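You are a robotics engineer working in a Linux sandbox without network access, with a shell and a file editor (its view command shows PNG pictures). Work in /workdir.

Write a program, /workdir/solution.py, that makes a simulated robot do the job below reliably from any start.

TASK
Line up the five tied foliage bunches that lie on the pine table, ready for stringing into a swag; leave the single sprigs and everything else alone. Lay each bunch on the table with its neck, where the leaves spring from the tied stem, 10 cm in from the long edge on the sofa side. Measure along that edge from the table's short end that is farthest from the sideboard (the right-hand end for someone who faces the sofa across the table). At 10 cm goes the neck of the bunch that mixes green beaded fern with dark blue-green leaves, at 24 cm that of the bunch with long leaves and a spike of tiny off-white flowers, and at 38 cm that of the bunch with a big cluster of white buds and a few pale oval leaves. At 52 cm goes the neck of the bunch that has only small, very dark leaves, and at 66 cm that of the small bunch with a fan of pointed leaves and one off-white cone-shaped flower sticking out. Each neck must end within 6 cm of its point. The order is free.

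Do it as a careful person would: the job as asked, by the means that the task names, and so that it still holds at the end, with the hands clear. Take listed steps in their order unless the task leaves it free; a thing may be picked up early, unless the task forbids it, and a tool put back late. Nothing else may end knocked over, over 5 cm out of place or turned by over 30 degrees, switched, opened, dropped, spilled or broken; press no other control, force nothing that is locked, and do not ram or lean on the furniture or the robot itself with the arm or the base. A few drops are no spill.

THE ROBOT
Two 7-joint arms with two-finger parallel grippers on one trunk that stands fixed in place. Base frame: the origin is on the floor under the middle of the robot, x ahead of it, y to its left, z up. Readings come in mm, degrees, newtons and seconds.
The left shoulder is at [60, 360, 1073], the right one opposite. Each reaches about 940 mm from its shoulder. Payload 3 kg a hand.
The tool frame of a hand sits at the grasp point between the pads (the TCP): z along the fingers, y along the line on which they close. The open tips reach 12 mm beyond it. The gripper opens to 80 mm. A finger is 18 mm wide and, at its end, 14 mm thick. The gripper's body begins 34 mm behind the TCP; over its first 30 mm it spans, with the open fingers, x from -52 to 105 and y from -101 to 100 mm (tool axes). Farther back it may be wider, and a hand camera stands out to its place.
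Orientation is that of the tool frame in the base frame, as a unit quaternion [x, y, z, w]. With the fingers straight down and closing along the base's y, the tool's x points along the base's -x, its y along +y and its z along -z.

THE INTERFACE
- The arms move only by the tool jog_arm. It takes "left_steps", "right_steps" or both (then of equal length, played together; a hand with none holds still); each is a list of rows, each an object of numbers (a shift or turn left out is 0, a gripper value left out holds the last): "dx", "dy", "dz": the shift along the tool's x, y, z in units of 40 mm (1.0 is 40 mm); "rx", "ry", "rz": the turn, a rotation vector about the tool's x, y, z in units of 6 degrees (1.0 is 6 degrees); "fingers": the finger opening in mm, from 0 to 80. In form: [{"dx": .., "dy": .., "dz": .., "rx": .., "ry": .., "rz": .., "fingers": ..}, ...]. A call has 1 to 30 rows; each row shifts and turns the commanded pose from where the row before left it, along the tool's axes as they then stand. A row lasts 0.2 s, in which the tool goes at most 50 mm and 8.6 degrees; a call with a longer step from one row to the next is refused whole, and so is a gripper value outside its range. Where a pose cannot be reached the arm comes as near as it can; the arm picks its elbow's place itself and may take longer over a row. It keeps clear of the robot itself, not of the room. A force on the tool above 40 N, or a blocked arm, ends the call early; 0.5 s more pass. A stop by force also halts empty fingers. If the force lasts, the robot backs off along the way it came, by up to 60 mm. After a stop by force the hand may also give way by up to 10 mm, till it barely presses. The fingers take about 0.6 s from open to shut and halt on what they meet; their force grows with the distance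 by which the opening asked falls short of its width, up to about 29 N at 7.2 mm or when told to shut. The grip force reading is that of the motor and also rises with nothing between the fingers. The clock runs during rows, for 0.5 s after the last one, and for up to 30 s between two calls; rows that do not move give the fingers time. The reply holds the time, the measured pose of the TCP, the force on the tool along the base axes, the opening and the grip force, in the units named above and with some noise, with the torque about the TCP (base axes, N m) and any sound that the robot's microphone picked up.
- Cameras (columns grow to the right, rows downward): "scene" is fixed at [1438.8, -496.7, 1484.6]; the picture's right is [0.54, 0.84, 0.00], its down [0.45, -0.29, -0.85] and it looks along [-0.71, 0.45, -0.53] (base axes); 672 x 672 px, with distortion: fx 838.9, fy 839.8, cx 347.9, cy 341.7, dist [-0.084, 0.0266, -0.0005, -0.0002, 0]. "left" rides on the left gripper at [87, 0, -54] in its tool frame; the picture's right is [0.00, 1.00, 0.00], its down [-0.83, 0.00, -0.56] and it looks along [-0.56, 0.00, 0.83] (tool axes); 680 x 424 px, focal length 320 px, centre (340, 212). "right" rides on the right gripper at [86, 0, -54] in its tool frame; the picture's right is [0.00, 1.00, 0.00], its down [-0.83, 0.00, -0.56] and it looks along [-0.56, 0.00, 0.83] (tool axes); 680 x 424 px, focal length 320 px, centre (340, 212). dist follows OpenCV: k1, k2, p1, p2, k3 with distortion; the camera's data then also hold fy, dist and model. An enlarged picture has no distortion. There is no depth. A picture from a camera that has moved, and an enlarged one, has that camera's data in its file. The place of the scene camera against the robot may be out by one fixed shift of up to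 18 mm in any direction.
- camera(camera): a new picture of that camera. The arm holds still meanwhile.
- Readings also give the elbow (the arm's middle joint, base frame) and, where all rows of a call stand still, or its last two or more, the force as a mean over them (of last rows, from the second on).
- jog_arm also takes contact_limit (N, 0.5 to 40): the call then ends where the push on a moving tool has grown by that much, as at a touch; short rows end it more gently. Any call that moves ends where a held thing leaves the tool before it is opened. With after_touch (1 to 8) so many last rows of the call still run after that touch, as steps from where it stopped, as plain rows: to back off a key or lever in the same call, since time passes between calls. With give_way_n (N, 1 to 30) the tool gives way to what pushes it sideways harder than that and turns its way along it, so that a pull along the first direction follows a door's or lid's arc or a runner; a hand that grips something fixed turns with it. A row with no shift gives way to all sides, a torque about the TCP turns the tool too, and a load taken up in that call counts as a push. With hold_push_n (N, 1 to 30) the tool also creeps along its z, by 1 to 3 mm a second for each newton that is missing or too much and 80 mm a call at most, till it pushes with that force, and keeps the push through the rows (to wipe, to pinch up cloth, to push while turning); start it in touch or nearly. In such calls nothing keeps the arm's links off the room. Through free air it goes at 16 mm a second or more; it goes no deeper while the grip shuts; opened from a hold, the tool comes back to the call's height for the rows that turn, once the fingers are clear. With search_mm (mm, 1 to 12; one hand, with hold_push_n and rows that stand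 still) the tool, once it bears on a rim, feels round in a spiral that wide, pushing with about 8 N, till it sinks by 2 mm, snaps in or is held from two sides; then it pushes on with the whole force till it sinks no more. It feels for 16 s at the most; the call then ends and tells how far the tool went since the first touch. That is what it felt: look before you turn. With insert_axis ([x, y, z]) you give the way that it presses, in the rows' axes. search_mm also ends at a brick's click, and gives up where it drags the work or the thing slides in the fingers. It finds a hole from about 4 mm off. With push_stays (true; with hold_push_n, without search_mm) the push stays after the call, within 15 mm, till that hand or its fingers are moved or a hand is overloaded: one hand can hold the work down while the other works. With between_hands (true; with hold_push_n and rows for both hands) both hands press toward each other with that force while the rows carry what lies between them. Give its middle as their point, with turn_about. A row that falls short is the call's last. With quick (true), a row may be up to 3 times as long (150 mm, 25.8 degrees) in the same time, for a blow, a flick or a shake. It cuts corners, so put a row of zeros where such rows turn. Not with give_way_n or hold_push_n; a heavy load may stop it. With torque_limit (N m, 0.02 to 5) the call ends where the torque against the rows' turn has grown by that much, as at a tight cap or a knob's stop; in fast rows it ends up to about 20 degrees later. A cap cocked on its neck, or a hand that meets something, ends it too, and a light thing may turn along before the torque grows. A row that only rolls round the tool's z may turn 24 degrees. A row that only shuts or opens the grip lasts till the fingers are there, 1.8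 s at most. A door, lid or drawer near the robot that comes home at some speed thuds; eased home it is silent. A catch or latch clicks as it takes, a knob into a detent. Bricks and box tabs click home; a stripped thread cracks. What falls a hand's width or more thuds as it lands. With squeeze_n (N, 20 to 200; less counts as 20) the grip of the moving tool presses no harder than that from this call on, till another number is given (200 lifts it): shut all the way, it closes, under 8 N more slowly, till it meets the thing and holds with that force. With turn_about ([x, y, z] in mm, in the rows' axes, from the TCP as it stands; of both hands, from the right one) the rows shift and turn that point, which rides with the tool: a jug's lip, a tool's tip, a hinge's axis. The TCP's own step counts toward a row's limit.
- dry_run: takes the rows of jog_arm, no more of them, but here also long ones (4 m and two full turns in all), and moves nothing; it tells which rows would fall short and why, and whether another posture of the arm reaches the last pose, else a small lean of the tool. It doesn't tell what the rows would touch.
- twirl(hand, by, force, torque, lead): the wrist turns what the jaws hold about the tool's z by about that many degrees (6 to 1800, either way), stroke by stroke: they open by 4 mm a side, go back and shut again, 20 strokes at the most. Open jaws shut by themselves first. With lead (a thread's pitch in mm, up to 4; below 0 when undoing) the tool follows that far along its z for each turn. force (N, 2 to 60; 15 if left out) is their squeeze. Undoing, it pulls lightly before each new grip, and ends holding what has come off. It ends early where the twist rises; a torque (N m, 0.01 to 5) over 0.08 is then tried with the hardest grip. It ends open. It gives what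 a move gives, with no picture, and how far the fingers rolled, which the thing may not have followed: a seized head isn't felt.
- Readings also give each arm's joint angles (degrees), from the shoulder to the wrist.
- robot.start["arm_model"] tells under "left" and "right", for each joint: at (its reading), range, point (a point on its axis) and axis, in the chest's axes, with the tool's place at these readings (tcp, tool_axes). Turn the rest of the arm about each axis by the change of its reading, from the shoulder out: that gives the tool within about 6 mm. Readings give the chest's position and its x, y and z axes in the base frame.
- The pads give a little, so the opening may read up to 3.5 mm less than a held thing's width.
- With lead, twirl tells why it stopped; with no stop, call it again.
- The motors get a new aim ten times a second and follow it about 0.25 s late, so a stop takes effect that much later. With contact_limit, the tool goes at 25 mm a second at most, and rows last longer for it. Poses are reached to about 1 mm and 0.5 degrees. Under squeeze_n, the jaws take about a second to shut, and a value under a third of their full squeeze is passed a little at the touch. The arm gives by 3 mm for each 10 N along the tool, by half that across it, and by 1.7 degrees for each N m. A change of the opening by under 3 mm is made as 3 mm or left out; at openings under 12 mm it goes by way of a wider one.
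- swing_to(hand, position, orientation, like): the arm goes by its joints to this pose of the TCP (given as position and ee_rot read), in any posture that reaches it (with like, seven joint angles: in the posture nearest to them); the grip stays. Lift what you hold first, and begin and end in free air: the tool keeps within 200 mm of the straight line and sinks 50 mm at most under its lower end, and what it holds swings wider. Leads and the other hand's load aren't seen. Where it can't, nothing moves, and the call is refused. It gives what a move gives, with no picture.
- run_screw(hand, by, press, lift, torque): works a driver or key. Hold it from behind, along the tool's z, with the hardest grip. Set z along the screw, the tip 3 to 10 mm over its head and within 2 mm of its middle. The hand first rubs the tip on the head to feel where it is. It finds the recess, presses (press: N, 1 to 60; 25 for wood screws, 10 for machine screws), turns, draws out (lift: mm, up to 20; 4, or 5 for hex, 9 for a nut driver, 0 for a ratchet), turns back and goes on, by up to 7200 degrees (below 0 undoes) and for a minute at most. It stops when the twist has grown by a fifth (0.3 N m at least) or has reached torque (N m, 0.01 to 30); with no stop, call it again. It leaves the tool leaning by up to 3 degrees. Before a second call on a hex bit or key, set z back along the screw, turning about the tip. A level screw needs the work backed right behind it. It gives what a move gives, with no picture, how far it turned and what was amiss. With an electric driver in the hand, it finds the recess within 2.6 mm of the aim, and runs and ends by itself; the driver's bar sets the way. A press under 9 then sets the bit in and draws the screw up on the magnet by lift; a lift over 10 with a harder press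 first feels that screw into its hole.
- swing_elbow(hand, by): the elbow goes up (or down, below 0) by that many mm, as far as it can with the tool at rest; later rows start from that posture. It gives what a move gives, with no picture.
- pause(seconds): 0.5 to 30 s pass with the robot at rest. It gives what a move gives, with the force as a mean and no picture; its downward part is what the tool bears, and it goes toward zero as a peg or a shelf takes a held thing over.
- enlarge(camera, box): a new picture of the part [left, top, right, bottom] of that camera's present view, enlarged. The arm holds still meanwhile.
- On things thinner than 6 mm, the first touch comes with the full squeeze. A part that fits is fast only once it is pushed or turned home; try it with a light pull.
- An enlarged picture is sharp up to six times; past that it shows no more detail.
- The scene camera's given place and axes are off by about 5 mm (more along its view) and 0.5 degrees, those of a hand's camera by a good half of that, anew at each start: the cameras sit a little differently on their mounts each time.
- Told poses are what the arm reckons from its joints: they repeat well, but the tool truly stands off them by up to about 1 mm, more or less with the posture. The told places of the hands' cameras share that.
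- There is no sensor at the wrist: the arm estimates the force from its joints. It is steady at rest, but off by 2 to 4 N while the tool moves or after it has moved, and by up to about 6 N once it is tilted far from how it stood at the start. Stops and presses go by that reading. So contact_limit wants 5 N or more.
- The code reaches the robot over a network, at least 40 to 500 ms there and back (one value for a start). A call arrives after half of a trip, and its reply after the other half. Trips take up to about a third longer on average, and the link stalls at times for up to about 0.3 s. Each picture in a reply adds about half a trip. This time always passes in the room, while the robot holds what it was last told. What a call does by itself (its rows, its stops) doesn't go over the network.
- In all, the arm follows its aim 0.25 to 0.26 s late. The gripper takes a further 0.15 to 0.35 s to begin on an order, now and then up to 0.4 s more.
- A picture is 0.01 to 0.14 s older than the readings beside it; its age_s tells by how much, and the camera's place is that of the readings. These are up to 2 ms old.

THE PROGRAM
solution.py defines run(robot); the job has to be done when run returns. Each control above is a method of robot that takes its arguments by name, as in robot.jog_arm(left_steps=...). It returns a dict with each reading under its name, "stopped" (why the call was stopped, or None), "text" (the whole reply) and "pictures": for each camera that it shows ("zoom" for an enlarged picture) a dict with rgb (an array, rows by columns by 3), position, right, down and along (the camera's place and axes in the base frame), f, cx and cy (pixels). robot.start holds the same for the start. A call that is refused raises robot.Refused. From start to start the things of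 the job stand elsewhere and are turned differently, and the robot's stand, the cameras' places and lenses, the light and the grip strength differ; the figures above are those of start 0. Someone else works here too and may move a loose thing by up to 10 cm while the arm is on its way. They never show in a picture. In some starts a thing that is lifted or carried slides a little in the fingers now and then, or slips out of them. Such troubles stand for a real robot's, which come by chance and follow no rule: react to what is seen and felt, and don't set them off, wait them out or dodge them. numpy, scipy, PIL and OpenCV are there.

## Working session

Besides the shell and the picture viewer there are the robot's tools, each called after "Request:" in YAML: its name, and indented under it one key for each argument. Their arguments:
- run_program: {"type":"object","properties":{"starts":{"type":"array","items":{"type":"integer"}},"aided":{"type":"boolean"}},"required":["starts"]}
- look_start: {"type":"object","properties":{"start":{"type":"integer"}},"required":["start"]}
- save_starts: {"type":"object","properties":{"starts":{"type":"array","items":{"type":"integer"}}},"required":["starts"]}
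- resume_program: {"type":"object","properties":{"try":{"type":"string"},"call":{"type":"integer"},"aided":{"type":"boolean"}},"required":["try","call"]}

Start 0 reads:
t: 0.0
left_position: [537.2, 277.4, 1034.6]
left_ee_rot: [0.001, 1.0, 0.0, 0.0]
left_force: [0.0, 0.0, 0.0]
left_moment: [0.0, 0.0, 0.0]
left_grip_width: 80.0
left_finger_force: 0.0
left_joint angles: [6.3, -8.3, 3.4, 133.8, 0.6, 54.5, 9.2]
left_elbow: [95.1, 351.1, 1398.1]
right_position: [593.3, -259.4, 997.2]
right_ee_rot: [0.0, 1.0, 0.0, 0.0]
right_force: [0.0, 0.0, 0.0]
right_moment: [0.0, 0.0, 0.0]
right_grip_width: 80.0
right_finger_force: 0.0
right_joint angles: [6.0, 4.0, 4.7, 125.1, -0.4, 50.9, 11.0]
right_elbow: [163.2, -342.0, 1382.1]
chest position: [-0.1, -0.1, 1072.9]
chest axes: [[1.0, 0.0, 0.0], [0.0, 1.0, 0.0], [0.0, 0.0, 1.0]]
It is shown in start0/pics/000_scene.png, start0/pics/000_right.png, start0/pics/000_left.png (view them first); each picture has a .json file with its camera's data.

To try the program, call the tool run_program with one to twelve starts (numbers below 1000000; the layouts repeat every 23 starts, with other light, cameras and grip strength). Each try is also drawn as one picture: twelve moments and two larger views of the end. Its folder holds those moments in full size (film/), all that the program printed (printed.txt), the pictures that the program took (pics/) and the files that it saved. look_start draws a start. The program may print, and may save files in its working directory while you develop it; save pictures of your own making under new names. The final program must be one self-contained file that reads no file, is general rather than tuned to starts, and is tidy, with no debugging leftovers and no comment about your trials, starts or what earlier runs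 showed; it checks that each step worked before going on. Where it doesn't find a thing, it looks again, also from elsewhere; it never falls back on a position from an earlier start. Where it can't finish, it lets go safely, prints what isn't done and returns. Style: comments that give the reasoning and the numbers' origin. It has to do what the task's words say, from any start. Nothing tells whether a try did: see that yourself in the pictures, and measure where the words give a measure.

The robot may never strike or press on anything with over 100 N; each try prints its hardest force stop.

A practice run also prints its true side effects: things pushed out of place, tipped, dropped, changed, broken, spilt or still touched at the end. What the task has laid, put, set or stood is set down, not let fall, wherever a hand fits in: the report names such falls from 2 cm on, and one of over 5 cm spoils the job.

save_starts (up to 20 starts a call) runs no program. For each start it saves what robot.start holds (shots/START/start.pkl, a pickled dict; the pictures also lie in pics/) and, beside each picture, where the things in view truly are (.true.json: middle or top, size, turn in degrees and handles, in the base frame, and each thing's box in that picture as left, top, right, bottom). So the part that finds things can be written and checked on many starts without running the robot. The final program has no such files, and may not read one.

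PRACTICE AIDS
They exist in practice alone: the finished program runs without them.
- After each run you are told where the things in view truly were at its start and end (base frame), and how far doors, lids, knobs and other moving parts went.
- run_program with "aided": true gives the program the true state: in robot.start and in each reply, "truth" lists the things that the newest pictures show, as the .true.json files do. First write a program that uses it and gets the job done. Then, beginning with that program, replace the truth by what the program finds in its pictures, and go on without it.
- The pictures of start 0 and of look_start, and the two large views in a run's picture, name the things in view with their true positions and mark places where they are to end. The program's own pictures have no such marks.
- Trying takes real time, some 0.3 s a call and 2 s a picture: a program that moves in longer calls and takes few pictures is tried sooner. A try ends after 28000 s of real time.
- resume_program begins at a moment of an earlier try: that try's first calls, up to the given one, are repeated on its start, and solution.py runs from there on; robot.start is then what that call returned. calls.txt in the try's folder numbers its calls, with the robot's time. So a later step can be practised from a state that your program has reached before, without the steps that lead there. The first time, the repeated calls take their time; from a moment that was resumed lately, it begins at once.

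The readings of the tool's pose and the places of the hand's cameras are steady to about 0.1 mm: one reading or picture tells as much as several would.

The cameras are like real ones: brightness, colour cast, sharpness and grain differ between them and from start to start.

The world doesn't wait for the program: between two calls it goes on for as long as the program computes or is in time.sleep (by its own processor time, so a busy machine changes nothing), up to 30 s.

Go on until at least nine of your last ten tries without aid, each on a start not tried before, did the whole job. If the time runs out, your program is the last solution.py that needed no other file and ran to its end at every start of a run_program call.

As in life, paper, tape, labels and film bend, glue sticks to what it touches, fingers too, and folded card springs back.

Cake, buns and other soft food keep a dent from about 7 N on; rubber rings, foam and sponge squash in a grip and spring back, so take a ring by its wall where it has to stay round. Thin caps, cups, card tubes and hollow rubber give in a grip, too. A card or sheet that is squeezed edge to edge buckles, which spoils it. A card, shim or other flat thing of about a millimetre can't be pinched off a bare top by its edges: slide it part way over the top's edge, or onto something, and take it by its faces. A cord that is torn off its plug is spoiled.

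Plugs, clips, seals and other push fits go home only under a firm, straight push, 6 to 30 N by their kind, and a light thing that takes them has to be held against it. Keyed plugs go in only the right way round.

```bash
cd /workdir && ls -laR . | head -50 && cat start0/pics/*.json; nproc; free -g; python3 -c "import numpy, scipy, cv2, PIL; print(numpy.__version__, scipy.__version__, cv2.__version__, PIL.__version__)"; python3 --version; pip list 2>/dev/null
```

```text
.:
total 16
drwxr-xr-x  4 agent agent 4096 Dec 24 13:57 .
drwxr-xr-x 22 root  root  4096 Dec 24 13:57 ..
drwxr-xr-x  2 agent agent 4096 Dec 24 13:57 pics
drwxr-xr-x  3 agent agent 4096 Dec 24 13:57 start0

./pics:
total 8
drwxr-xr-x 2 agent agent 4096 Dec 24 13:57 .
drwxr-xr-x 4 agent agent 4096 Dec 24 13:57 ..

./start0:
total 12
drwxr-xr-x 3 agent agent 4096 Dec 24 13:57 .
drwxr-xr-x 4 agent agent 4096 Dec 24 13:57 ..
drwxr-xr-x 2 agent agent 4096 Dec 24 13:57 pics

./start0/pics:
total 1496
drwxr-xr-x 2 agent agent   4096 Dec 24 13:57 .
drwxr-xr-x 3 agent agent   4096 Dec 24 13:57 ..
-rw-r--r-- 1 agent agent    192 Jan  1  1970 000_left.json
-rw-r--r-- 1 agent agent 463223 Jan  1  1970 000_left.png
-rw-r--r-- 1 agent agent    194 Jan  1  1970 000_right.json
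-rw-r--r-- 1 agent agent 425803 Jan  1  1970 000_right.png
-rw-r--r-- 1 agent agent    275 Jan  1  1970 000_scene.json
-rw-r--r-- 1 agent agent 616581 Jan  1  1970 000_scene.png
{"position": [450.4, 277.0, 1088.3], "right": [0.0013, 1.0, 0.0018], "down": [0.8267, -0.002, 0.5626], "along": [0.5626, 0.0008, -0.8267], "f": 319.6, "cx": 340.0, "cy": 212.0, "age_s": 0.043}{"position": [506.1, -259.4, 1050.4], "right": [-0.0017, 1.0, 0.0018], "down": [0.8262, 0.0004, 0.5633], "along": [0.5633, 0.0025, -0.8262], "f": 319.6, "cx": 340.0, "cy": 212.0, "age_s": 0.052}{"position": [1438.8, -496.7, 1484.6], "right": [0.5358, 0.8443, 0.0], "down": [0.4514, -0.2864, -0.8451], "along": [-0.7136, 0.4528, -0.5346], "f": 838.9, "cx": 347.9, "cy": 341.7, "fy": 839.8, "dist": [-0.084, 0.0266, -0.0005, -0.0002, 0], "model": "radial", "age_s": 0.03}2
               total        used        free      shared  buff/cache   available
Mem:               3           0           3           0           0           3
Swap:              0           0           0
2.3.5 1.16.1 4.12.0 12.3.0
Python 3.13.15
```

View /workdir/start0/pics/000_scene.png

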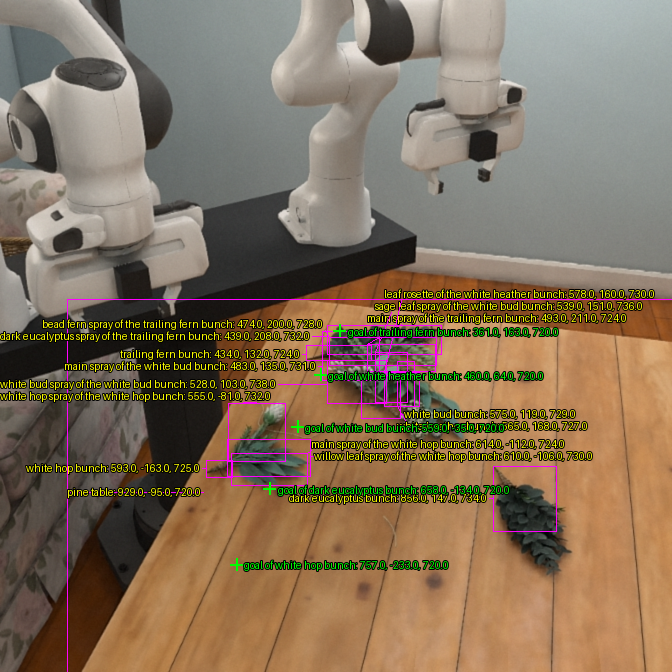

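View /workdir/start0/pics/000_right.png

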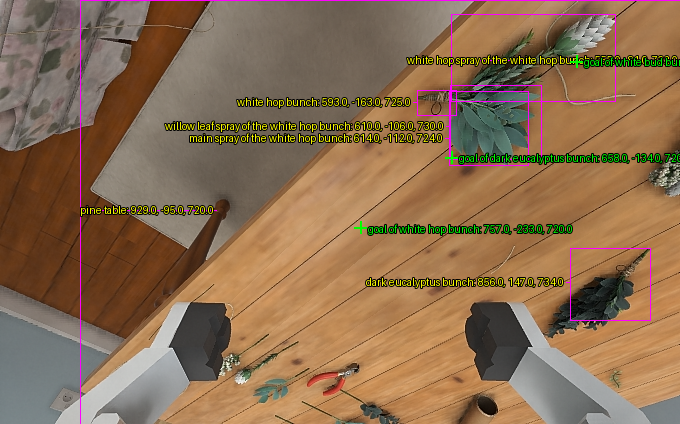

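View /workdir/start0/pics/000_left.png

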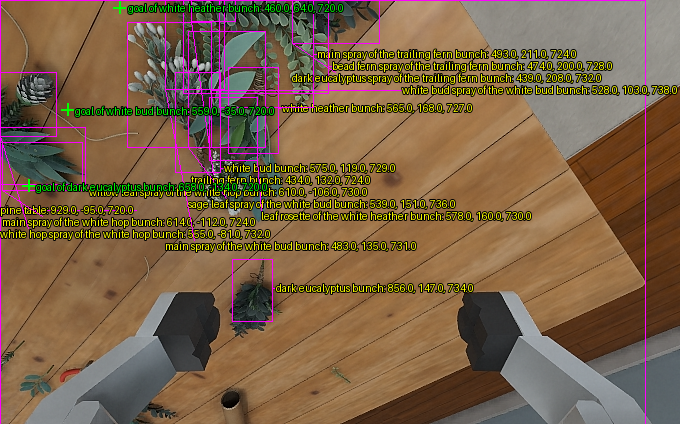

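Request:
save_starts:
  starts: [0,1,2,3,4,5,6,7,8,9,10,11,12,13,14,15,16,17,18,19]

```text
shots/0: start.pkl, pics/000_scene.true.json, pics/000_right.true.json, pics/000_left.true.json
shots/1: start.pkl, pics/000_scene.true.json, pics/000_right.true.json, pics/000_left.true.json
shots/2: start.pkl, pics/000_scene.true.json, pics/000_right.true.json, pics/000_left.true.json
shots/3: start.pkl, pics/000_scene.true.json, pics/000_right.true.json, pics/000_left.true.json
shots/4: start.pkl, pics/000_scene.true.json, pics/000_right.true.json, pics/000_left.true.json
shots/5: start.pkl, pics/000_scene.true.json, pics/000_right.true.json, pics/000_left.true.json
shots/6: start.pkl, pics/000_scene.true.json, pics/000_right.true.json, pics/000_left.true.json
shots/7: start.pkl, pics/000_scene.true.json, pics/000_right.true.json, pics/000_left.true.json
shots/8: start.pkl, pics/000_scene.true.json, pics/000_right.true.json, pics/000_left.true.json
shots/9: start.pkl, pics/000_scene.true.json, pics/000_right.true.json, pics/000_left.true.json
shots/10: start.pkl, pics/000_scene.true.json, pics/000_right.true.json, pics/000_left.true.json
shots/11: start.pkl, pics/000_scene.true.json, pics/000_right.true.json, pics/000_left.true.json
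shots/12: start.pkl, pics/000_scene.true.json, pics/000_right.true.json, pics/000_left.true.json
shots/13: start.pkl, pics/000_scene.true.json, pics/000_right.true.json, pics/000_left.true.json
shots/14: start.pkl, pics/000_scene.true.json, pics/000_right.true.json, pics/000_left.true.json
shots/15: start.pkl, pics/000_scene.true.json, pics/000_right.true.json, pics/000_left.true.json
shots/16: start.pkl, pics/000_scene.true.json, pics/000_right.true.json, pics/000_left.true.json
shots/17: start.pkl, pics/000_scene.true.json, pics/000_right.true.json, pics/000_left.true.json
shots/18: start.pkl, pics/000_scene.true.json, pics/000_right.true.json, pics/000_left.true.json
shots/19: start.pkl, pics/000_scene.true.json, pics/000_right.true.json, pics/000_left.true.json
```

Request:
save_starts:
  starts: [20,21,22]

```text
shots/20: start.pkl, pics/000_scene.true.json, pics/000_right.true.json, pics/000_left.true.json
shots/21: start.pkl, pics/000_scene.true.json, pics/000_right.true.json, pics/000_left.true.json
shots/22: start.pkl, pics/000_scene.true.json, pics/000_right.true.json, pics/000_left.true.json
```

```bash
cd /workdir && ls -R shots/0; cat shots/0/pics/000_scene.true.json; echo; python3 -c "
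import pickle
d=pickle.load(open('shots/0/start.pkl','rb'))
for k,v in d.items():
    if k=='pictures':
        for c,p in v.items(): print(c,{a:(b.shape if a=='rgb' else b) for a,b in p.items()})
    else: print(k,repr(v))
"
```

```text
shots/0:
pics
start.pkl

shots/0/pics:
000_left.json
000_left.png
000_left.true.json
000_right.json
000_right.png
000_right.true.json
000_scene.json
000_scene.png
000_scene.true.json
{"time_s": 0.0, "things": [{"name": "white hop bunch", "centre": [593.0, -163.0, 725.0], "size": [34.0, 30.0, 10.0], "yaw": 127.0, "tilt": 1, "foot_top_z": [720.0, 730.0], "box": [206, 460, 232, 477]}, {"name": "pine table", "top": [929.0, -95.0, 720.0], "size": [1320.0, 610.0], "yaw": 135.0, "box": [67, 299, 700, 691]}, {"name": "dark eucalyptus bunch", "centre": [856.0, 147.0, 734.0], "size": [71.0, 125.0, 28.0], "yaw": 65.0, "tilt": 0, "foot_top_z": [720.0, 748.0], "box": [493, 466, 556, 531]}, {"name": "white bud bunch", "centre": [575.0, 119.0, 729.0], "size": [111.0, 71.0, 17.0], "yaw": 135.0, "tilt": 3, "foot_top_z": [718.0, 741.0], "box": [361, 375, 400, 418]}, {"name": "trailing fern bunch", "centre": [434.0, 132.0, 724.0], "size": [62.0, 102.0, 10.0], "yaw": 135.0, "tilt": 1, "foot_top_z": [719.0, 730.0], "box": [306, 345, 371, 360]}, {"name": "white heather bunch", "centre": [565.0, 168.0, 727.0], "size": [109.0, 37.0, 15.0], "yaw": 135.0, "tilt": 0, "foot_top_z": [720.0, 735.0], "box": [397, 361, 414, 406]}, {"name": "willow leaf spray of the white hop bunch", "centre": [610.0, -106.0, 730.0], "moves": "turns", "axis": [0.94, -0.35, -0.02], "pivot": [591.0, -153.0, 725.0], "now": 0.1, "shut_open": [0.0, 30.0], "box": [227, 439, 310, 476]}, {"name": "main spray of the white hop bunch", "centre": [614.0, -112.0, 724.0], "moves": "turns", "axis": [0.95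, -0.31, -0.02], "pivot": [591.0, -153.0, 725.0], "now": 0.4, "shut_open": [0.0, 30.0], "box": [231, 453, 307, 485]}, {"name": "main spray of the trailing fern bunch", "centre": [493.0, 211.0, 724.0], "moves": "turns", "axis": [0.74, -0.67, 0.01], "pivot": [456.0, 165.0, 722.0], "now": 1.3, "shut_open": [0.0, 30.0], "box": [367, 344, 435, 371]}, {"name": "bead fern spray of the trailing fern bunch", "centre": [474.0, 200.0, 728.0], "moves": "turns", "axis": [0.9, -0.43, 0.01], "pivot": [431.0, 110.0, 725.0], "now": -0.4, "shut_open": [0.0, 30.0], "box": [329, 337, 436, 365]}, {"name": "white hop spray of the white hop bunch", "centre": [555.0, -81.0, 732.0], "moves": "turns", "axis": [0.9, 0.44, -0.02], "pivot": [591.0, -153.0, 725.0], "now": -1.1, "shut_open": [0.0, 30.0], "box": [228, 403, 285, 461]}, {"name": "sage leaf spray of the white bud bunch", "centre": [539.0, 151.0, 736.0], "moves": "turns", "axis": [0.58, 0.82, 0.03], "pivot": [602.0, 110.0, 731.0], "now": 0.4, "shut_open": [0.0, 30.0], "box": [375, 352, 407, 402]}, {"name": "dark eucalyptus spray of the trailing fern bunch", "centre": [439.0, 208.0, 732.0], "moves": "turns", "axis": [0.99, -0.16, 0.01], "pivot": [431.0, 110.0, 725.0], "now": 1.3, "shut_open": [0.0, 30.0], "box": [327, 325, 441, 354]}, {"name": "leaf rosette of the white heather bunch", "centre": [578.0, 160.0, 730.0], "moves": "turns", "axis": [-0.6, -0.8, 0.0], "pivot": [545.0, 189.0, 727.0], "now": -0.8, "shut_open": [0.0, 30.0], "box": [384, 372, 419, 406]}, {"name": "main spray of the white bud bunch", "centre": [483.0, 135.0, 731.0], "moves": "turns", "axis": [0.19, 0.98, 0.02], "pivot": [545.0, 125.0, 727.0], "now": 3.7, "shut_open": [0.0, 30.0], "box": [322, 331, 379, 380]}, {"name": "white bud spray of the white bud bunch", "centre":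 [528.0, 103.0, 738.0], "moves": "turns", "axis": [-0.09, 1.0, 0.0], "pivot": [602.0, 110.0, 731.0], "now": -4.8, "shut_open": [0.0, 30.0], "box": [327, 360, 386, 403]}]}
stopped None
text 't: 0.0\nleft_position: [537.2, 277.4, 1034.6]\nleft_ee_rot: [0.001, 1.0, 0.0, 0.0]\nleft_force: [0.0, 0.0, 0.0]\nleft_moment: [0.0, 0.0, 0.0]\nleft_grip_width: 80.0\nleft_finger_force: 0.0\nleft_joint angles: [6.3, -8.3, 3.4, 133.8, 0.6, 54.5, 9.2]\nleft_elbow: [95.1, 351.1, 1398.1]\nright_position: [593.3, -259.4, 997.2]\nright_ee_rot: [0.0, 1.0, 0.0, 0.0]\nright_force: [0.0, 0.0, 0.0]\nright_moment: [0.0, 0.0, 0.0]\nright_grip_width: 80.0\nright_finger_force: 0.0\nright_joint angles: [6.0, 4.0, 4.7, 125.1, -0.4, 50.9, 11.0]\nright_elbow: [163.2, -342.0, 1382.1]\nchest position: [-0.1, -0.1, 1072.9]\nchest axes: [[1.0, 0.0, 0.0], [0.0, 1.0, 0.0], [0.0, 0.0, 1.0]]'
t 0.0
left_position [537.2, 277.4, 1034.6]
left_ee_rot [0.001, 1.0, 0.0, 0.0]
left_force [0.0, 0.0, 0.0]
left_moment [0.0, 0.0, 0.0]
left_grip_width 80.0
left_finger_force 0.0
left_joint angles [6.3, -8.3, 3.4, 133.8, 0.6, 54.5, 9.2]
left_elbow [95.1, 351.1, 1398.1]
right_position [593.3, -259.4, 997.2]
right_ee_rot [0.0, 1.0, 0.0, 0.0]
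right_force [0.0, 0.0, 0.0]
right_moment [0.0, 0.0, 0.0]
right_grip_width 80.0
right_finger_force 0.0
right_joint angles [6.0, 4.0, 4.7, 125.1, -0.4, 50.9, 11.0]
right_elbow [163.2, -342.0, 1382.1]
chest position [-0.1, -0.1, 1072.9]
chest axes [[1.0, 0.0, 0.0], [0.0, 1.0, 0.0], [0.0, 0.0, 1.0]]
scene {'position': array([1438.8, -496.7, 1484.6]), 'right': array([0.5358, 0.8443, 0.    ]), 'down': array([ 0.4514, -0.2864, -0.8451]), 'along': array([-0.7136,  0.4528, -0.5346]), 'f': 838.9, 'cx': 347.9, 'cy': 341.7, 'fy': 839.8, 'dist': array([-0.084 ,  0.0266, -0.0005, -0.0002,  0.    ]), 'model': 'radial', 'age_s': 0.03, 'rgb': (672, 672, 3)}
right {'position': array([ 506.1, -259.4, 1050.4]), 'right': array([-0.0017,  1.    ,  0.0018]), 'down': array([8.262e-01, 4.000e-04, 5.633e-01]), 'along': array([ 0.5633,  0.0025, -0.8262]), 'f': 319.6, 'cx': 340.0, 'cy': 212.0, 'age_s': 0.052, 'rgb': (424, 680, 3)}
left {'position': array([ 450.4,  277. , 1088.3]), 'right': array([0.0013, 1.    , 0.0018]), 'down': array([ 0.8267, -0.002 ,  0.5626]), 'along': array([ 5.626e-01,  8.000e-04, -8.267e-01]), 'f': 319.6, 'cx': 340.0, 'cy': 212.0, 'age_s': 0.043, 'rgb': (424, 680, 3)}
arm_model {'left': {'at': [6.32, -8.33, 3.41, 133.84, 0.61, 54.5, 9.23], 'range': [[-164.0, 164.0], [-99.0, 99.0], [-164.0, 164.0], [6.0, 174.0], [-164.0, 164.0], [-33.0, 179.0], [-209.0, 119.0]], 'point': [[60.0, 360.0, 0.0], [60.0, 360.0, 0.0], [14.5, 365.0, 312.7], [94.9, 351.2, 324.6], [450.5, 291.8, 168.6], [450.5, 291.8, 168.6], [537.3, 277.5, 61.6]], 'axis': [[0.0, 0.0, -1.0], [0.11, 0.9939, 0.0], [0.1441, -0.0159, -0.9894], [0.1684, 0.9857, 0.0086], [-0.8031, 0.1321, 0.581], [0.1623, 0.9867, 0.0], [0.0004, 0.0, 1.0]], 'slides': [False, False, False, False, False, False, False], 'tcp': [537.2, 277.5, -38.4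], 'tool_axes': [[-1.0, 0.0019, 0.0004], [0.0019, 1.0, 0.0], [-0.0004, 0.0, -1.0]]}, 'right': {'at': [6.04, 4.04, 4.7, 125.07, -0.41, 50.89, 10.95], 'range': [[-164.0, 164.0], [-99.0, 99.0], [-164.0, 164.0], [6.0, 174.0], [-164.0, 164.0], [-33.0, 179.0], [-209.0, 119.0]], 'point': [[60.0, -360.0, 0.0], [60.0, -360.0, 0.0], [82.1, -357.7, 315.2], [163.0, -342.3, 309.4], [506.7, -276.1, 131.3], [506.7, -276.1, 131.3], [593.1, -259.3, 24.3]], 'axis': [[0.0, 0.0, 1.0], [-0.1051, 0.9945, 0.0], [0.0701, 0.0074, 0.9975], [-0.1861, 0.9825, 0.0058], [0.7618, 0.148, -0.6307], [-0.1906, 0.9817, 0.0002], [0.0002, 0.0002, -1.0]], 'slides': [False, False, False, False, False, False, False], 'tcp': [593.2, -259.3, -75.7], 'tool_axes': [[-1.0, -0.0006, -0.0002], [-0.0006, 1.0, 0.0002], [0.0002, 0.0002, -1.0]]}}
```

```bash
cd /workdir && mkdir -p dev && cat > dev/montage.py <<'E'
import pickle, numpy as np, cv2, sys
for k,rng in enumerate([range(0,6),range(6,12),range(12,18),range(18,23)]):
    ims=[]
    for s in rng:
        d=pickle.load(open(f'shots/{s}/start.pkl','rb'))
        im=d['pictures']['scene']['rgb'][:,:,::-1].copy()
        im=cv2.resize(im,(672,672))
        cv2.putText(im,str(s),(10,30),0,1,(0,255,255),2)
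        ims.append(im)
    while len(ims)<6: ims.append(ims[0]*0)
    cv2.imwrite(f'dev/m{k}.png',np.vstack([np.hstack(ims[:3]),np.hstack(ims[3:])]))
E
python3 dev/montage.py
python3 -c "
import json,pickle
for s in range(23):
    T={}
    for c in ['scene','left','right']:
        for t in json.load(open(f'shots/{s}/pics/000_{c}.true.json'))['things']: T[t['name']]=t
    d=pickle.load(open(f'shots/{s}/start.pkl','rb'))
    print(s,T['pine table']['top'],T['pine table']['size'],T['pine table']['yaw'],d['chest position'],d['pictures']['scene']['position'],d['pictures']['scene']['rgb'].shape,d['pictures']['left']['rgb'].shape, round(d['pictures']['left']['f']), d['left_position'],d['right_position'])
    print('    ',[(n[:-6],[int(x) for x in t['centre']],int(t['yaw'])) for n,t in sorted(T.items()) if ' of the' not in n and 'table' not in n])
"
```

```text
0 [929.0, -95.0, 720.0] [1320.0, 610.0] 135.0 [-0.1, -0.1, 1072.9] [1438.8 -496.7 1484.6] (672, 672, 3) (424, 680, 3) 320 [537.2, 277.4, 1034.6] [593.3, -259.4, 997.2]
     [('dark eucalyptus', [856, 147, 734], 65), ('trailing fern', [434, 132, 724], 135), ('white bud', [575, 119, 729], 135), ('white heather', [565, 168, 727], 135), ('white hop', [593, -163, 725], 127)]
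1 [964.0, -130.0, 720.0] [1320.0, 610.0] 135.0 [-0.1, 0.1, 1073.0] [1172.5  -58.3 1415.8] (672, 672, 3) (424, 680, 3) 320 [558.2, 271.4, 1010.2] [603.0, -320.3, 1002.3]
     [('dark eucalyptus', [794, 43, 734], 60), ('trailing fern', [469, 97, 724], 135), ('white bud', [610, 84, 729], 135), ('white heather', [601, 133, 727], 135), ('white hop', [584, -146, 725], 163)]
2 [894.0, -130.0, 720.0] [1320.0, 610.0] 135.0 [-0.1, 0.2, 1073.1] [1031.6 -409.6 1343. ] (672, 672, 3) (424, 680, 3) 320 [582.7, 175.0, 995.1] [592.7, -294.0, 999.4]
     [('dark eucalyptus', [790, 37, 734], 132), ('trailing fern', [362, 197, 725], 139), ('white bud', [539, 84, 729], 136), ('white heather', [530, 133, 727], 135), ('white hop', [533, -194, 725], 135)]
3 [1000.0, -165.0, 720.0] [1320.0, 610.0] 135.0 [-0.1, -0.0, 1073.0] [ 873.8 -441.6 1558.7] (672, 672, 3) (424, 680, 3) 320 [543.4, 190.8, 1034.2] [576.8, -327.8, 1010.4]
     [('dark eucalyptus', [875, 52, 734], 76), ('trailing fern', [504, 62, 724], 135), ('white bud', [645, 49, 729], 135), ('white heather', [636, 97, 727], 135), ('white hop', [687, -202, 725], 170)]
4 [964.0, -130.0, 720.0] [1320.0, 610.0] 135.0 [-0.0, -0.1, 1072.9] [1007.8 -251.2 1519.4] (672, 672, 3) (424, 680, 3) 320 [615.4, 222.7, 1032.8] [521.0, -202.0, 1034.1]
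     [('dark eucalyptus', [799, -7, 734], 135), ('trailing fern', [469, 97, 724], 135), ('white bud', [610, 84, 729], 135), ('white heather', [601, 133, 727], 135), ('white hop', [661, -196, 725], 158)]
5 [964.0, -130.0, 720.0] [1320.0, 610.0] 135.0 [-0.0, -0.0, 1072.9] [1200.6 -194.1 1329.6] (672, 672, 3) (424, 680, 3) 320 [609.2, 255.4, 1029.8] [517.7, -264.3, 1003.9]Traceback (most recent call last):
  File "<string>", line 9, in <module>
    print('    ',[(n[:-6],[int(x) for x in t['centre']],int(t['yaw'])) for n,t in sorted(T.items()) if ' of the' not in n and 'table' not in n])
                                                            ~^^^^^^^
KeyError: 'yaw'
```

View /workdir/dev/m0.png

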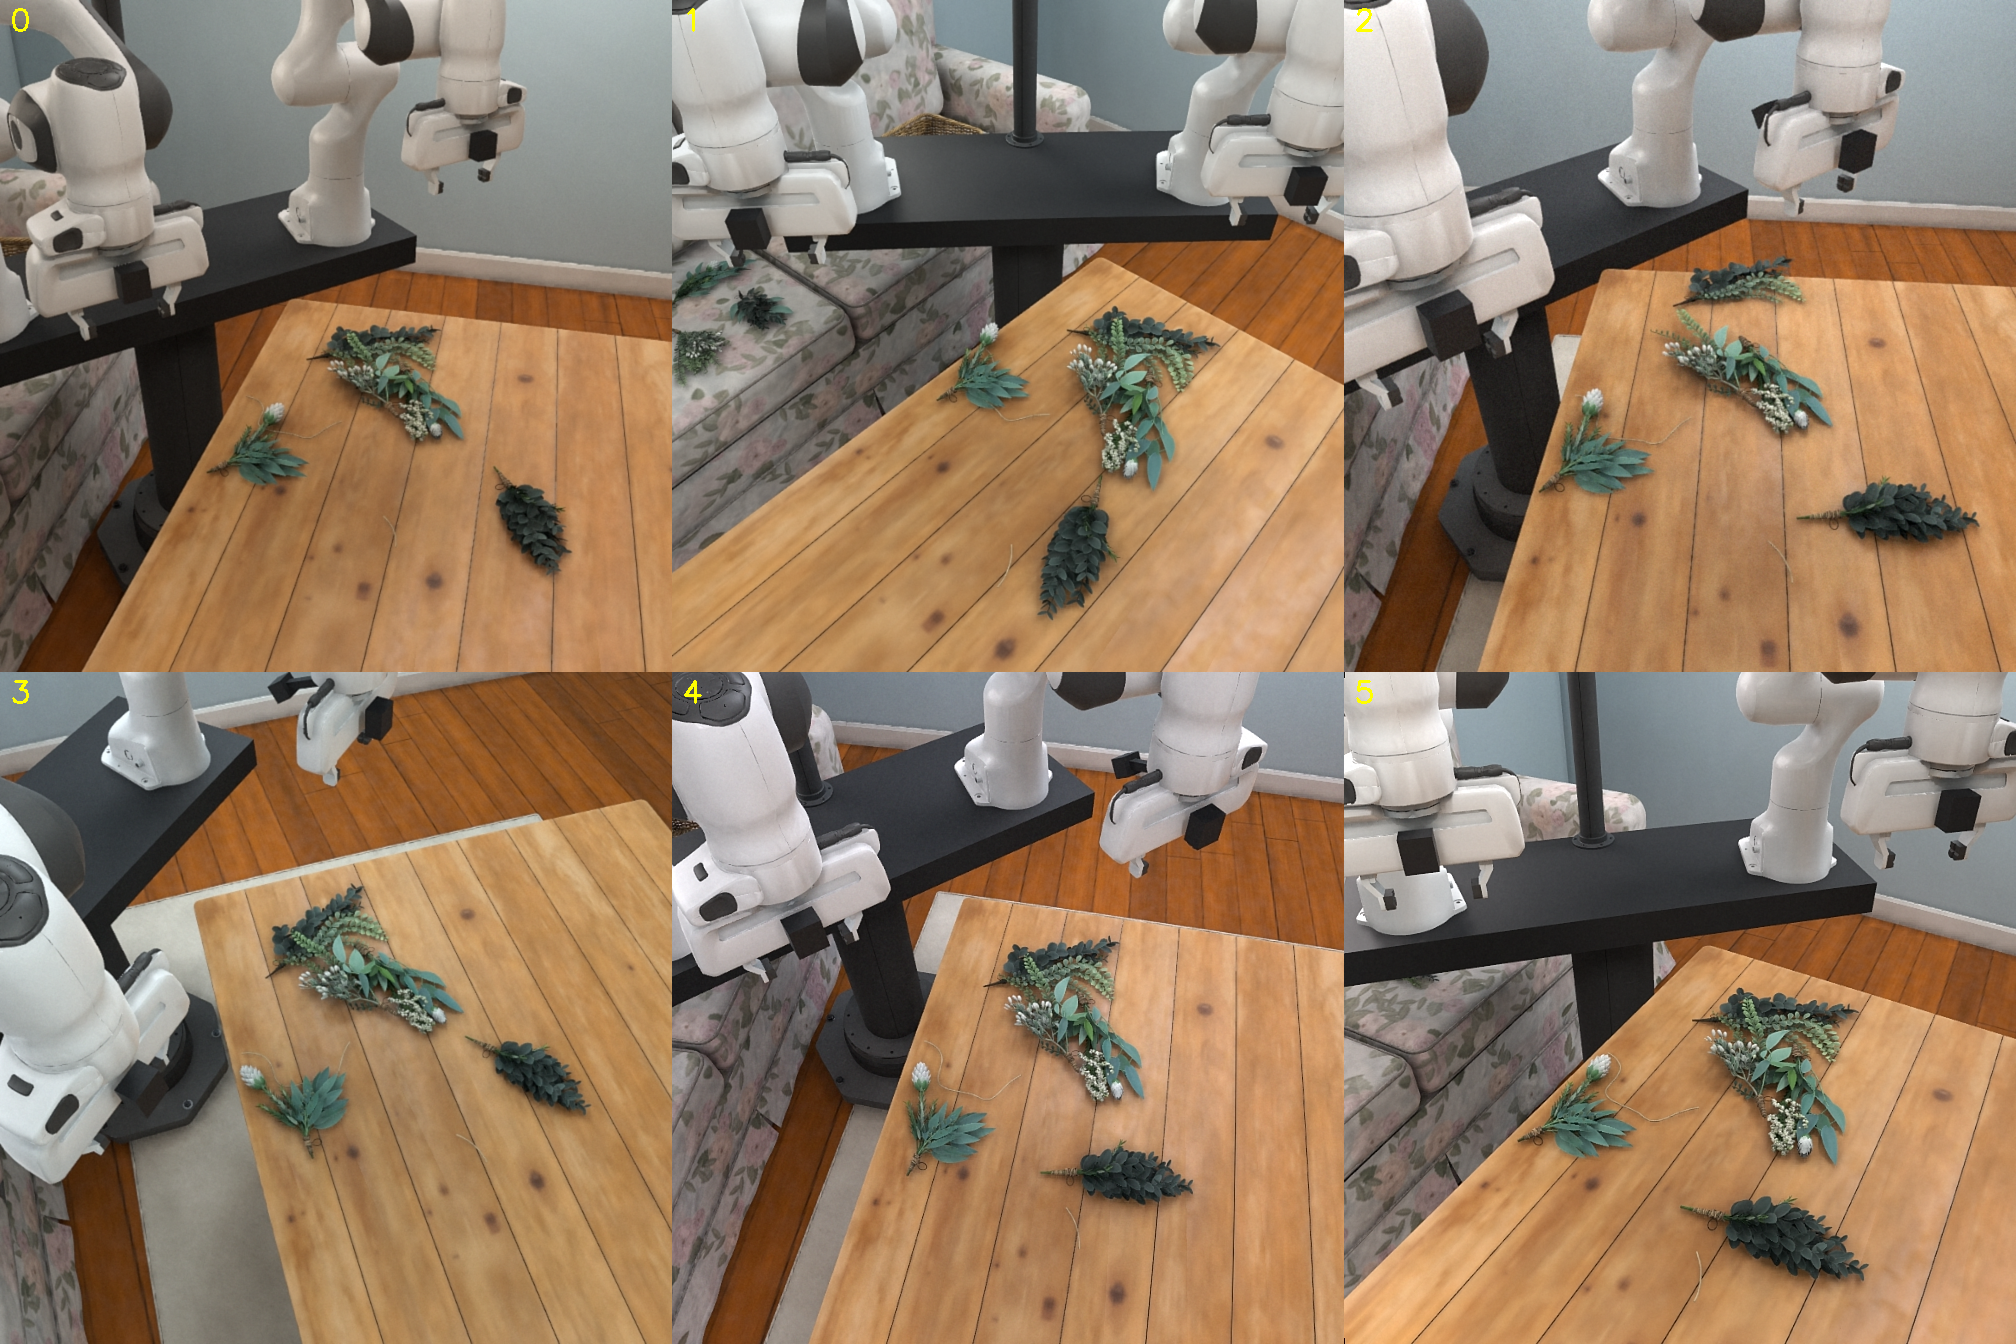

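```bash
cd /workdir && python3 -c "
import json,pickle,numpy as np
for s in range(23):
    T={}
    for c in ['scene','left','right']:
        for t in json.load(open(f'shots/{s}/pics/000_{c}.true.json'))['things']: T[t['name']]=t
    d=pickle.load(open(f'shots/{s}/start.pkl','rb'))
    tb=T['pine table']
    a=np.radians(tb['yaw']); u=-np.array([np.cos(a),np.sin(a)]); v=np.array([-u[1],u[0]])
    c=np.array(tb['top'][:2])-660*u-305*v
    print(s,tb['top'],tb['yaw'],c.round(),d['pictures']['scene']['position'],round(d['pictures']['scene']['f']),round(d['pictures']['left']['f']))
    f=lambda t:[int((np.array(t['centre'][:2])-c)@u),int((np.array(t['centre'][:2])-c)@v),int(t['centre'][2])]
    print('    ',[(n[:-6],f(t),t.get('yaw')) for n,t in sorted(T.items()) if ' of the' not in n and 'table' not in n])
"; grep -o '{"name": "[a-z ]*bunch", [^}]*}' shots/5/pics/000_scene.true.json | grep -v ' of the'
```

```text
0 [929.0, -95.0, 720.0] 135.0 [247. 156.] [1438.8 -496.7 1484.6] 839 320
     [('dark eucalyptus', [437, 424, 734], 65.0), ('trailing fern', [149, 115, 724], 135.0), ('white bud', [258, 206, 729], 135.0), ('white heather', [216, 233, 727], 135.0), ('white hop', [470, 19, 725], 127.0)]
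1 [964.0, -130.0, 720.0] 135.0 [282. 121.] [1172.5  -58.3 1415.8] 615 320
     [('dark eucalyptus', [417, 307, 734], 60.0), ('trailing fern', [149, 115, 724], 135.0), ('white bud', [258, 206, 729], 135.0), ('white heather', [217, 234, 727], 135.0), ('white hop', [402, 24, 725], 163.0)]
2 [894.0, -130.0, 720.0] 135.0 [212. 121.] [1031.6 -409.6 1343. ] 680 320
     [('dark eucalyptus', [468, 349, 734], 132.0), ('trailing fern', [52, 160, 725], 139.0), ('white bud', [257, 205, 729], 136.0), ('white heather', [216, 233, 727], 135.0), ('white hop', [449, 4, 725], 135.0)]
3 [1000.0, -165.0, 720.0] 135.0 [318.  86.] [ 873.8 -441.6 1558.7] 645 320
     [('dark eucalyptus', [418, 370, 734], 76.0), ('trailing fern', [148, 114, 724], 135.0), ('white bud', [257, 205, 729], 135.0), ('white heather', [217, 232, 727], 135.0), ('white hop', [464, 57, 725], 170.0)]
4 [964.0, -130.0, 720.0] 135.0 [282. 121.] [1007.8 -251.2 1519.4] 626 320
     [('dark eucalyptus', [456, 275, 734], 135.0), ('trailing fern', [149, 115, 724], 135.0), ('white bud', [258, 206, 729], 135.0), ('white heather', [217, 234, 727], 135.0), ('white hop', [492, 44, 725], 158.0)]
5 [964.0, -130.0, 720.0] 135.0 [282. 121.] [1200.6 -194.1 1329.6] 692 320
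     [('dark eucalyptus', [456, 275, 734], 135.0), ('short piece of', [350, 75, 721], None), ('trailing fern', [149, 115, 724], 135.0), ('white bud', [258, 206, 729], 135.0), ('white heather', [217, 234, 727], 135.0), ('white hop', [469, 10, 725], 144.0)]
6 [964.0, -130.0, 720.0] 135.0 [282. 121.] [1089.2  103.  1488. ] 711 320
     [('dark eucalyptus', [413, 254, 734], 98.0), ('short piece of', [350, 75, 721], None), ('trailing fern', [149, 115, 724], 135.0), ('white bud', [258, 206, 729], 135.0), ('white heather', [217, 234, 727], 135.0), ('white hop', [453, 58, 725], 143.0)]
7 [929.0, -165.0, 720.0] 135.0 [247.  86.] [1257.4   65.3 1289.2] 710 320
     [('dark eucalyptus', [411, 370, 734], 71.0), ('short piece of', [349, 75, 721], None), ('trailing fern', [149, 115, 724], 135.0), ('white bud', [258, 206, 729], 135.0), ('white heather', [217, 232, 727], 135.0), ('white hop', [451, 4, 725], 135.0)]
8 [929.0, -95.0, 720.0] 135.0 [247. 156.] [1137.7  169.2 1499.3] 622 320
     [('dark eucalyptus', [515, 360, 734], 171.0), ('trailing fern', [149, 115, 724], 135.0), ('white bud', [258, 206, 729], 135.0), ('white heather', [216, 233, 727], 135.0), ('white hop', [435, 35, 725], 168.0)]
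9 [964.0, -130.0, 720.0] 135.0 [282. 121.] [1176.9  100.2 1354.9] 626 320
     [('dark eucalyptus', [433, 259, 734], 131.0), ('short piece of', [350, 75, 721], None), ('trailing fern', [149, 115, 724], 135.0), ('white bud', [258, 206, 729], 135.0), ('white heather', [217, 234, 727], 135.0), ('white hop', [404, 5, 725], 112.0)]
10 [964.0, -130.0, 720.0] 135.0 [282. 121.] [1252.7   74.6 1314.5] 682 320
     [('dark eucalyptus', [420, 324, 734], 87.0), ('trailing fern', [149, 115, 724], 135.0), ('white bud', [258, 206, 729], 135.0), ('white heather', [217, 234, 727], 135.0), ('white hop', [450, 5, 725], 135.0)]
11 [894.0, -130.0, 720.0] 135.0 [212. 121.] [1282.4  -90.1 1306.8] 666 320
     [('dark eucalyptus', [539, 359, 734], -177.0), ('short piece of', [349, 75, 721], None), ('trailing fern', [148, 114, 724], 135.0), ('white bud', [257, 205, 729], 135.0), ('white heather', [216, 233, 727], 135.0), ('white hop', [449, 4, 725], 135.0)]
12 [1000.0, -165.0, 720.0] 135.0 [318.  86.] [1315.3 -429.6 1706. ] 839 320
     [('dark eucalyptus', [455, 274, 734], 135.0), ('trailing fern', [148, 114, 724], 135.0), ('white bud', [257, 205, 729], 135.0), ('white heather', [217, 232, 727], 135.0), ('white hop', [408, 20, 725], 145.0)]
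13 [894.0, -130.0, 720.0] 135.0 [212. 121.] [1422.2 -506.1 1509.2] 839 320
     [('dark eucalyptus', [514, 354, 734], -176.0), ('trailing fern', [148, 114, 724], 135.0), ('white bud', [257, 205, 729], 135.0), ('white heather', [216, 233, 727], 135.0), ('white hop', [449, 4, 725], 135.0)]
14 [929.0, -165.0, 720.0] 135.0 [247.  86.] [ 158.7 -576.3 1372. ] 566 320
     [('dark eucalyptus', [422, 292, 734], 77.0), ('short piece of', [349, 75, 721], None), ('trailing fern', [149, 115, 724], 135.0), ('white bud', [258, 206, 729], 135.0), ('white heather', [217, 232, 727], 135.0), ('white hop', [424, 11, 725], 152.0)]
15 [929.0, -165.0, 720.0] 135.0 [247.  86.] [1147.3  144.5 1397.7] 687 320
     [('dark eucalyptus', [404, 333, 734], 72.0), ('short piece of', [349, 75, 721], None), ('trailing fern', [118, 128, 724], 122.0), ('white bud', [259, 205, 729], 136.0), ('white heather', [217, 232, 727], 135.0), ('white hop', [413, 13, 725], 147.0)]
16 [929.0, -95.0, 720.0] 135.0 [247. 156.] [1318.1 -150.7 1706.7] 839 320
     [('dark eucalyptus', [455, 274, 734], 135.0), ('trailing fern', [149, 115, 724], 135.0), ('white bud', [258, 206, 729], 135.0), ('white heather', [216, 233, 727], 135.0), ('white hop', [464, 30, 725], 151.0)]
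17 [964.0, -130.0, 720.0] 135.0 [282. 121.] [1022.5  -90.9 1537.2] 631 320
     [('dark eucalyptus', [433, 253, 734], 120.0), ('short piece of', [350, 75, 721], None), ('trailing fern', [56, 145, 724], 132.0), ('white bud', [258, 206, 729], 136.0), ('white heather', [217, 234, 727], 135.0), ('white hop', [450, 5, 725], 135.0)]
18 [964.0, -130.0, 720.0] 135.0 [282. 121.] [1161.7   53.3 1448.2] 625 320
     [('dark eucalyptus', [423, 353, 734], 74.0), ('trailing fern', [122, 133, 724], 131.0), ('white bud', [258, 206, 729], 136.0), ('white heather', [217, 234, 727], 135.0), ('white hop', [450, 5, 725], 135.0)]
19 [929.0, -165.0, 720.0] 135.0 [247.  86.] [1034.8 -130.2 1567.5] 586 320
     [('dark eucalyptus', [484, 370, 734], -179.0), ('trailing fern', [149, 115, 724], 135.0), ('white bud', [258, 206, 729], 135.0), ('white heather', [217, 232, 727], 135.0), ('white hop', [435, 34, 725], 96.0)]
20 [964.0, -130.0, 720.0] 135.0 [282. 121.] [1000.3 -261.  1572.8] 642 320
     [('dark eucalyptus', [421, 338, 734], 120.0), ('trailing fern', [154, 58, 724], 160.0), ('white bud', [258, 206, 729], 136.0), ('white heather', [217, 234, 727], 135.0), ('white hop', [409, 15, 725], 151.0)]
21 [964.0, -130.0, 720.0] 135.0 [282. 121.] [1181.5  173.3 1413.5] 637 320
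     [('dark eucalyptus', [398, 273, 734], 94.0), ('short piece of', [350, 75, 721], None), ('trailing fern', [149, 115, 724], 135.0), ('white bud', [258, 206, 729], 135.0), ('white heather', [217, 234, 727], 135.0), ('white hop', [428, 70, 725], 172.0)]
22 [929.0, -95.0, 720.0] 135.0 [247. 156.] [ 927.8  449.7 1506.3] 692 320
     [('dark eucalyptus', [466, 394, 734], 128.0), ('short piece of', [348, 75, 721], None), ('trailing fern', [149, 115, 724], 135.0), ('white bud', [258, 206, 729], 135.0), ('white heather', [216, 233, 727], 135.0), ('white hop', [450, 5, 725], 135.0)]
{"name": "white hop bunch", "centre": [621.0, -204.0, 725.0], "size": [34.0, 30.0, 10.0], "yaw": 144.0, "tilt": 1, "foot_top_z": [720.0, 730.0], "box": [173, 453, 204, 473]}
{"name": "dark eucalyptus bunch", "centre": [799.0, -7.0, 734.0], "size": [71.0, 125.0, 28.0], "yaw": 135.0, "tilt": 0, "foot_top_z": [720.0, 748.0], "box": [336, 528, 456, 594]}
{"name": "white bud bunch", "centre": [610.0, 84.0, 729.0], "size": [111.0, 71.0, 17.0], "yaw": 135.0, "tilt": 3, "foot_top_z": [718.0, 741.0], "box": [388, 385, 429, 446]}
{"name": "trailing fern bunch", "centre": [469.0, 97.0, 724.0], "size": [62.0, 102.0, 10.0], "yaw": 135.0, "tilt": 1, "foot_top_z": [719.0, 730.0], "box": [348, 342, 423, 360]}
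{"name": "white heather bunch", "centre": [601.0, 133.0, 727.0], "size": [109.0, 37.0, 15.0], "yaw": 135.0, "tilt": 0, "foot_top_z": [720.0, 735.0], "box": [440, 372, 467, 430]}
```

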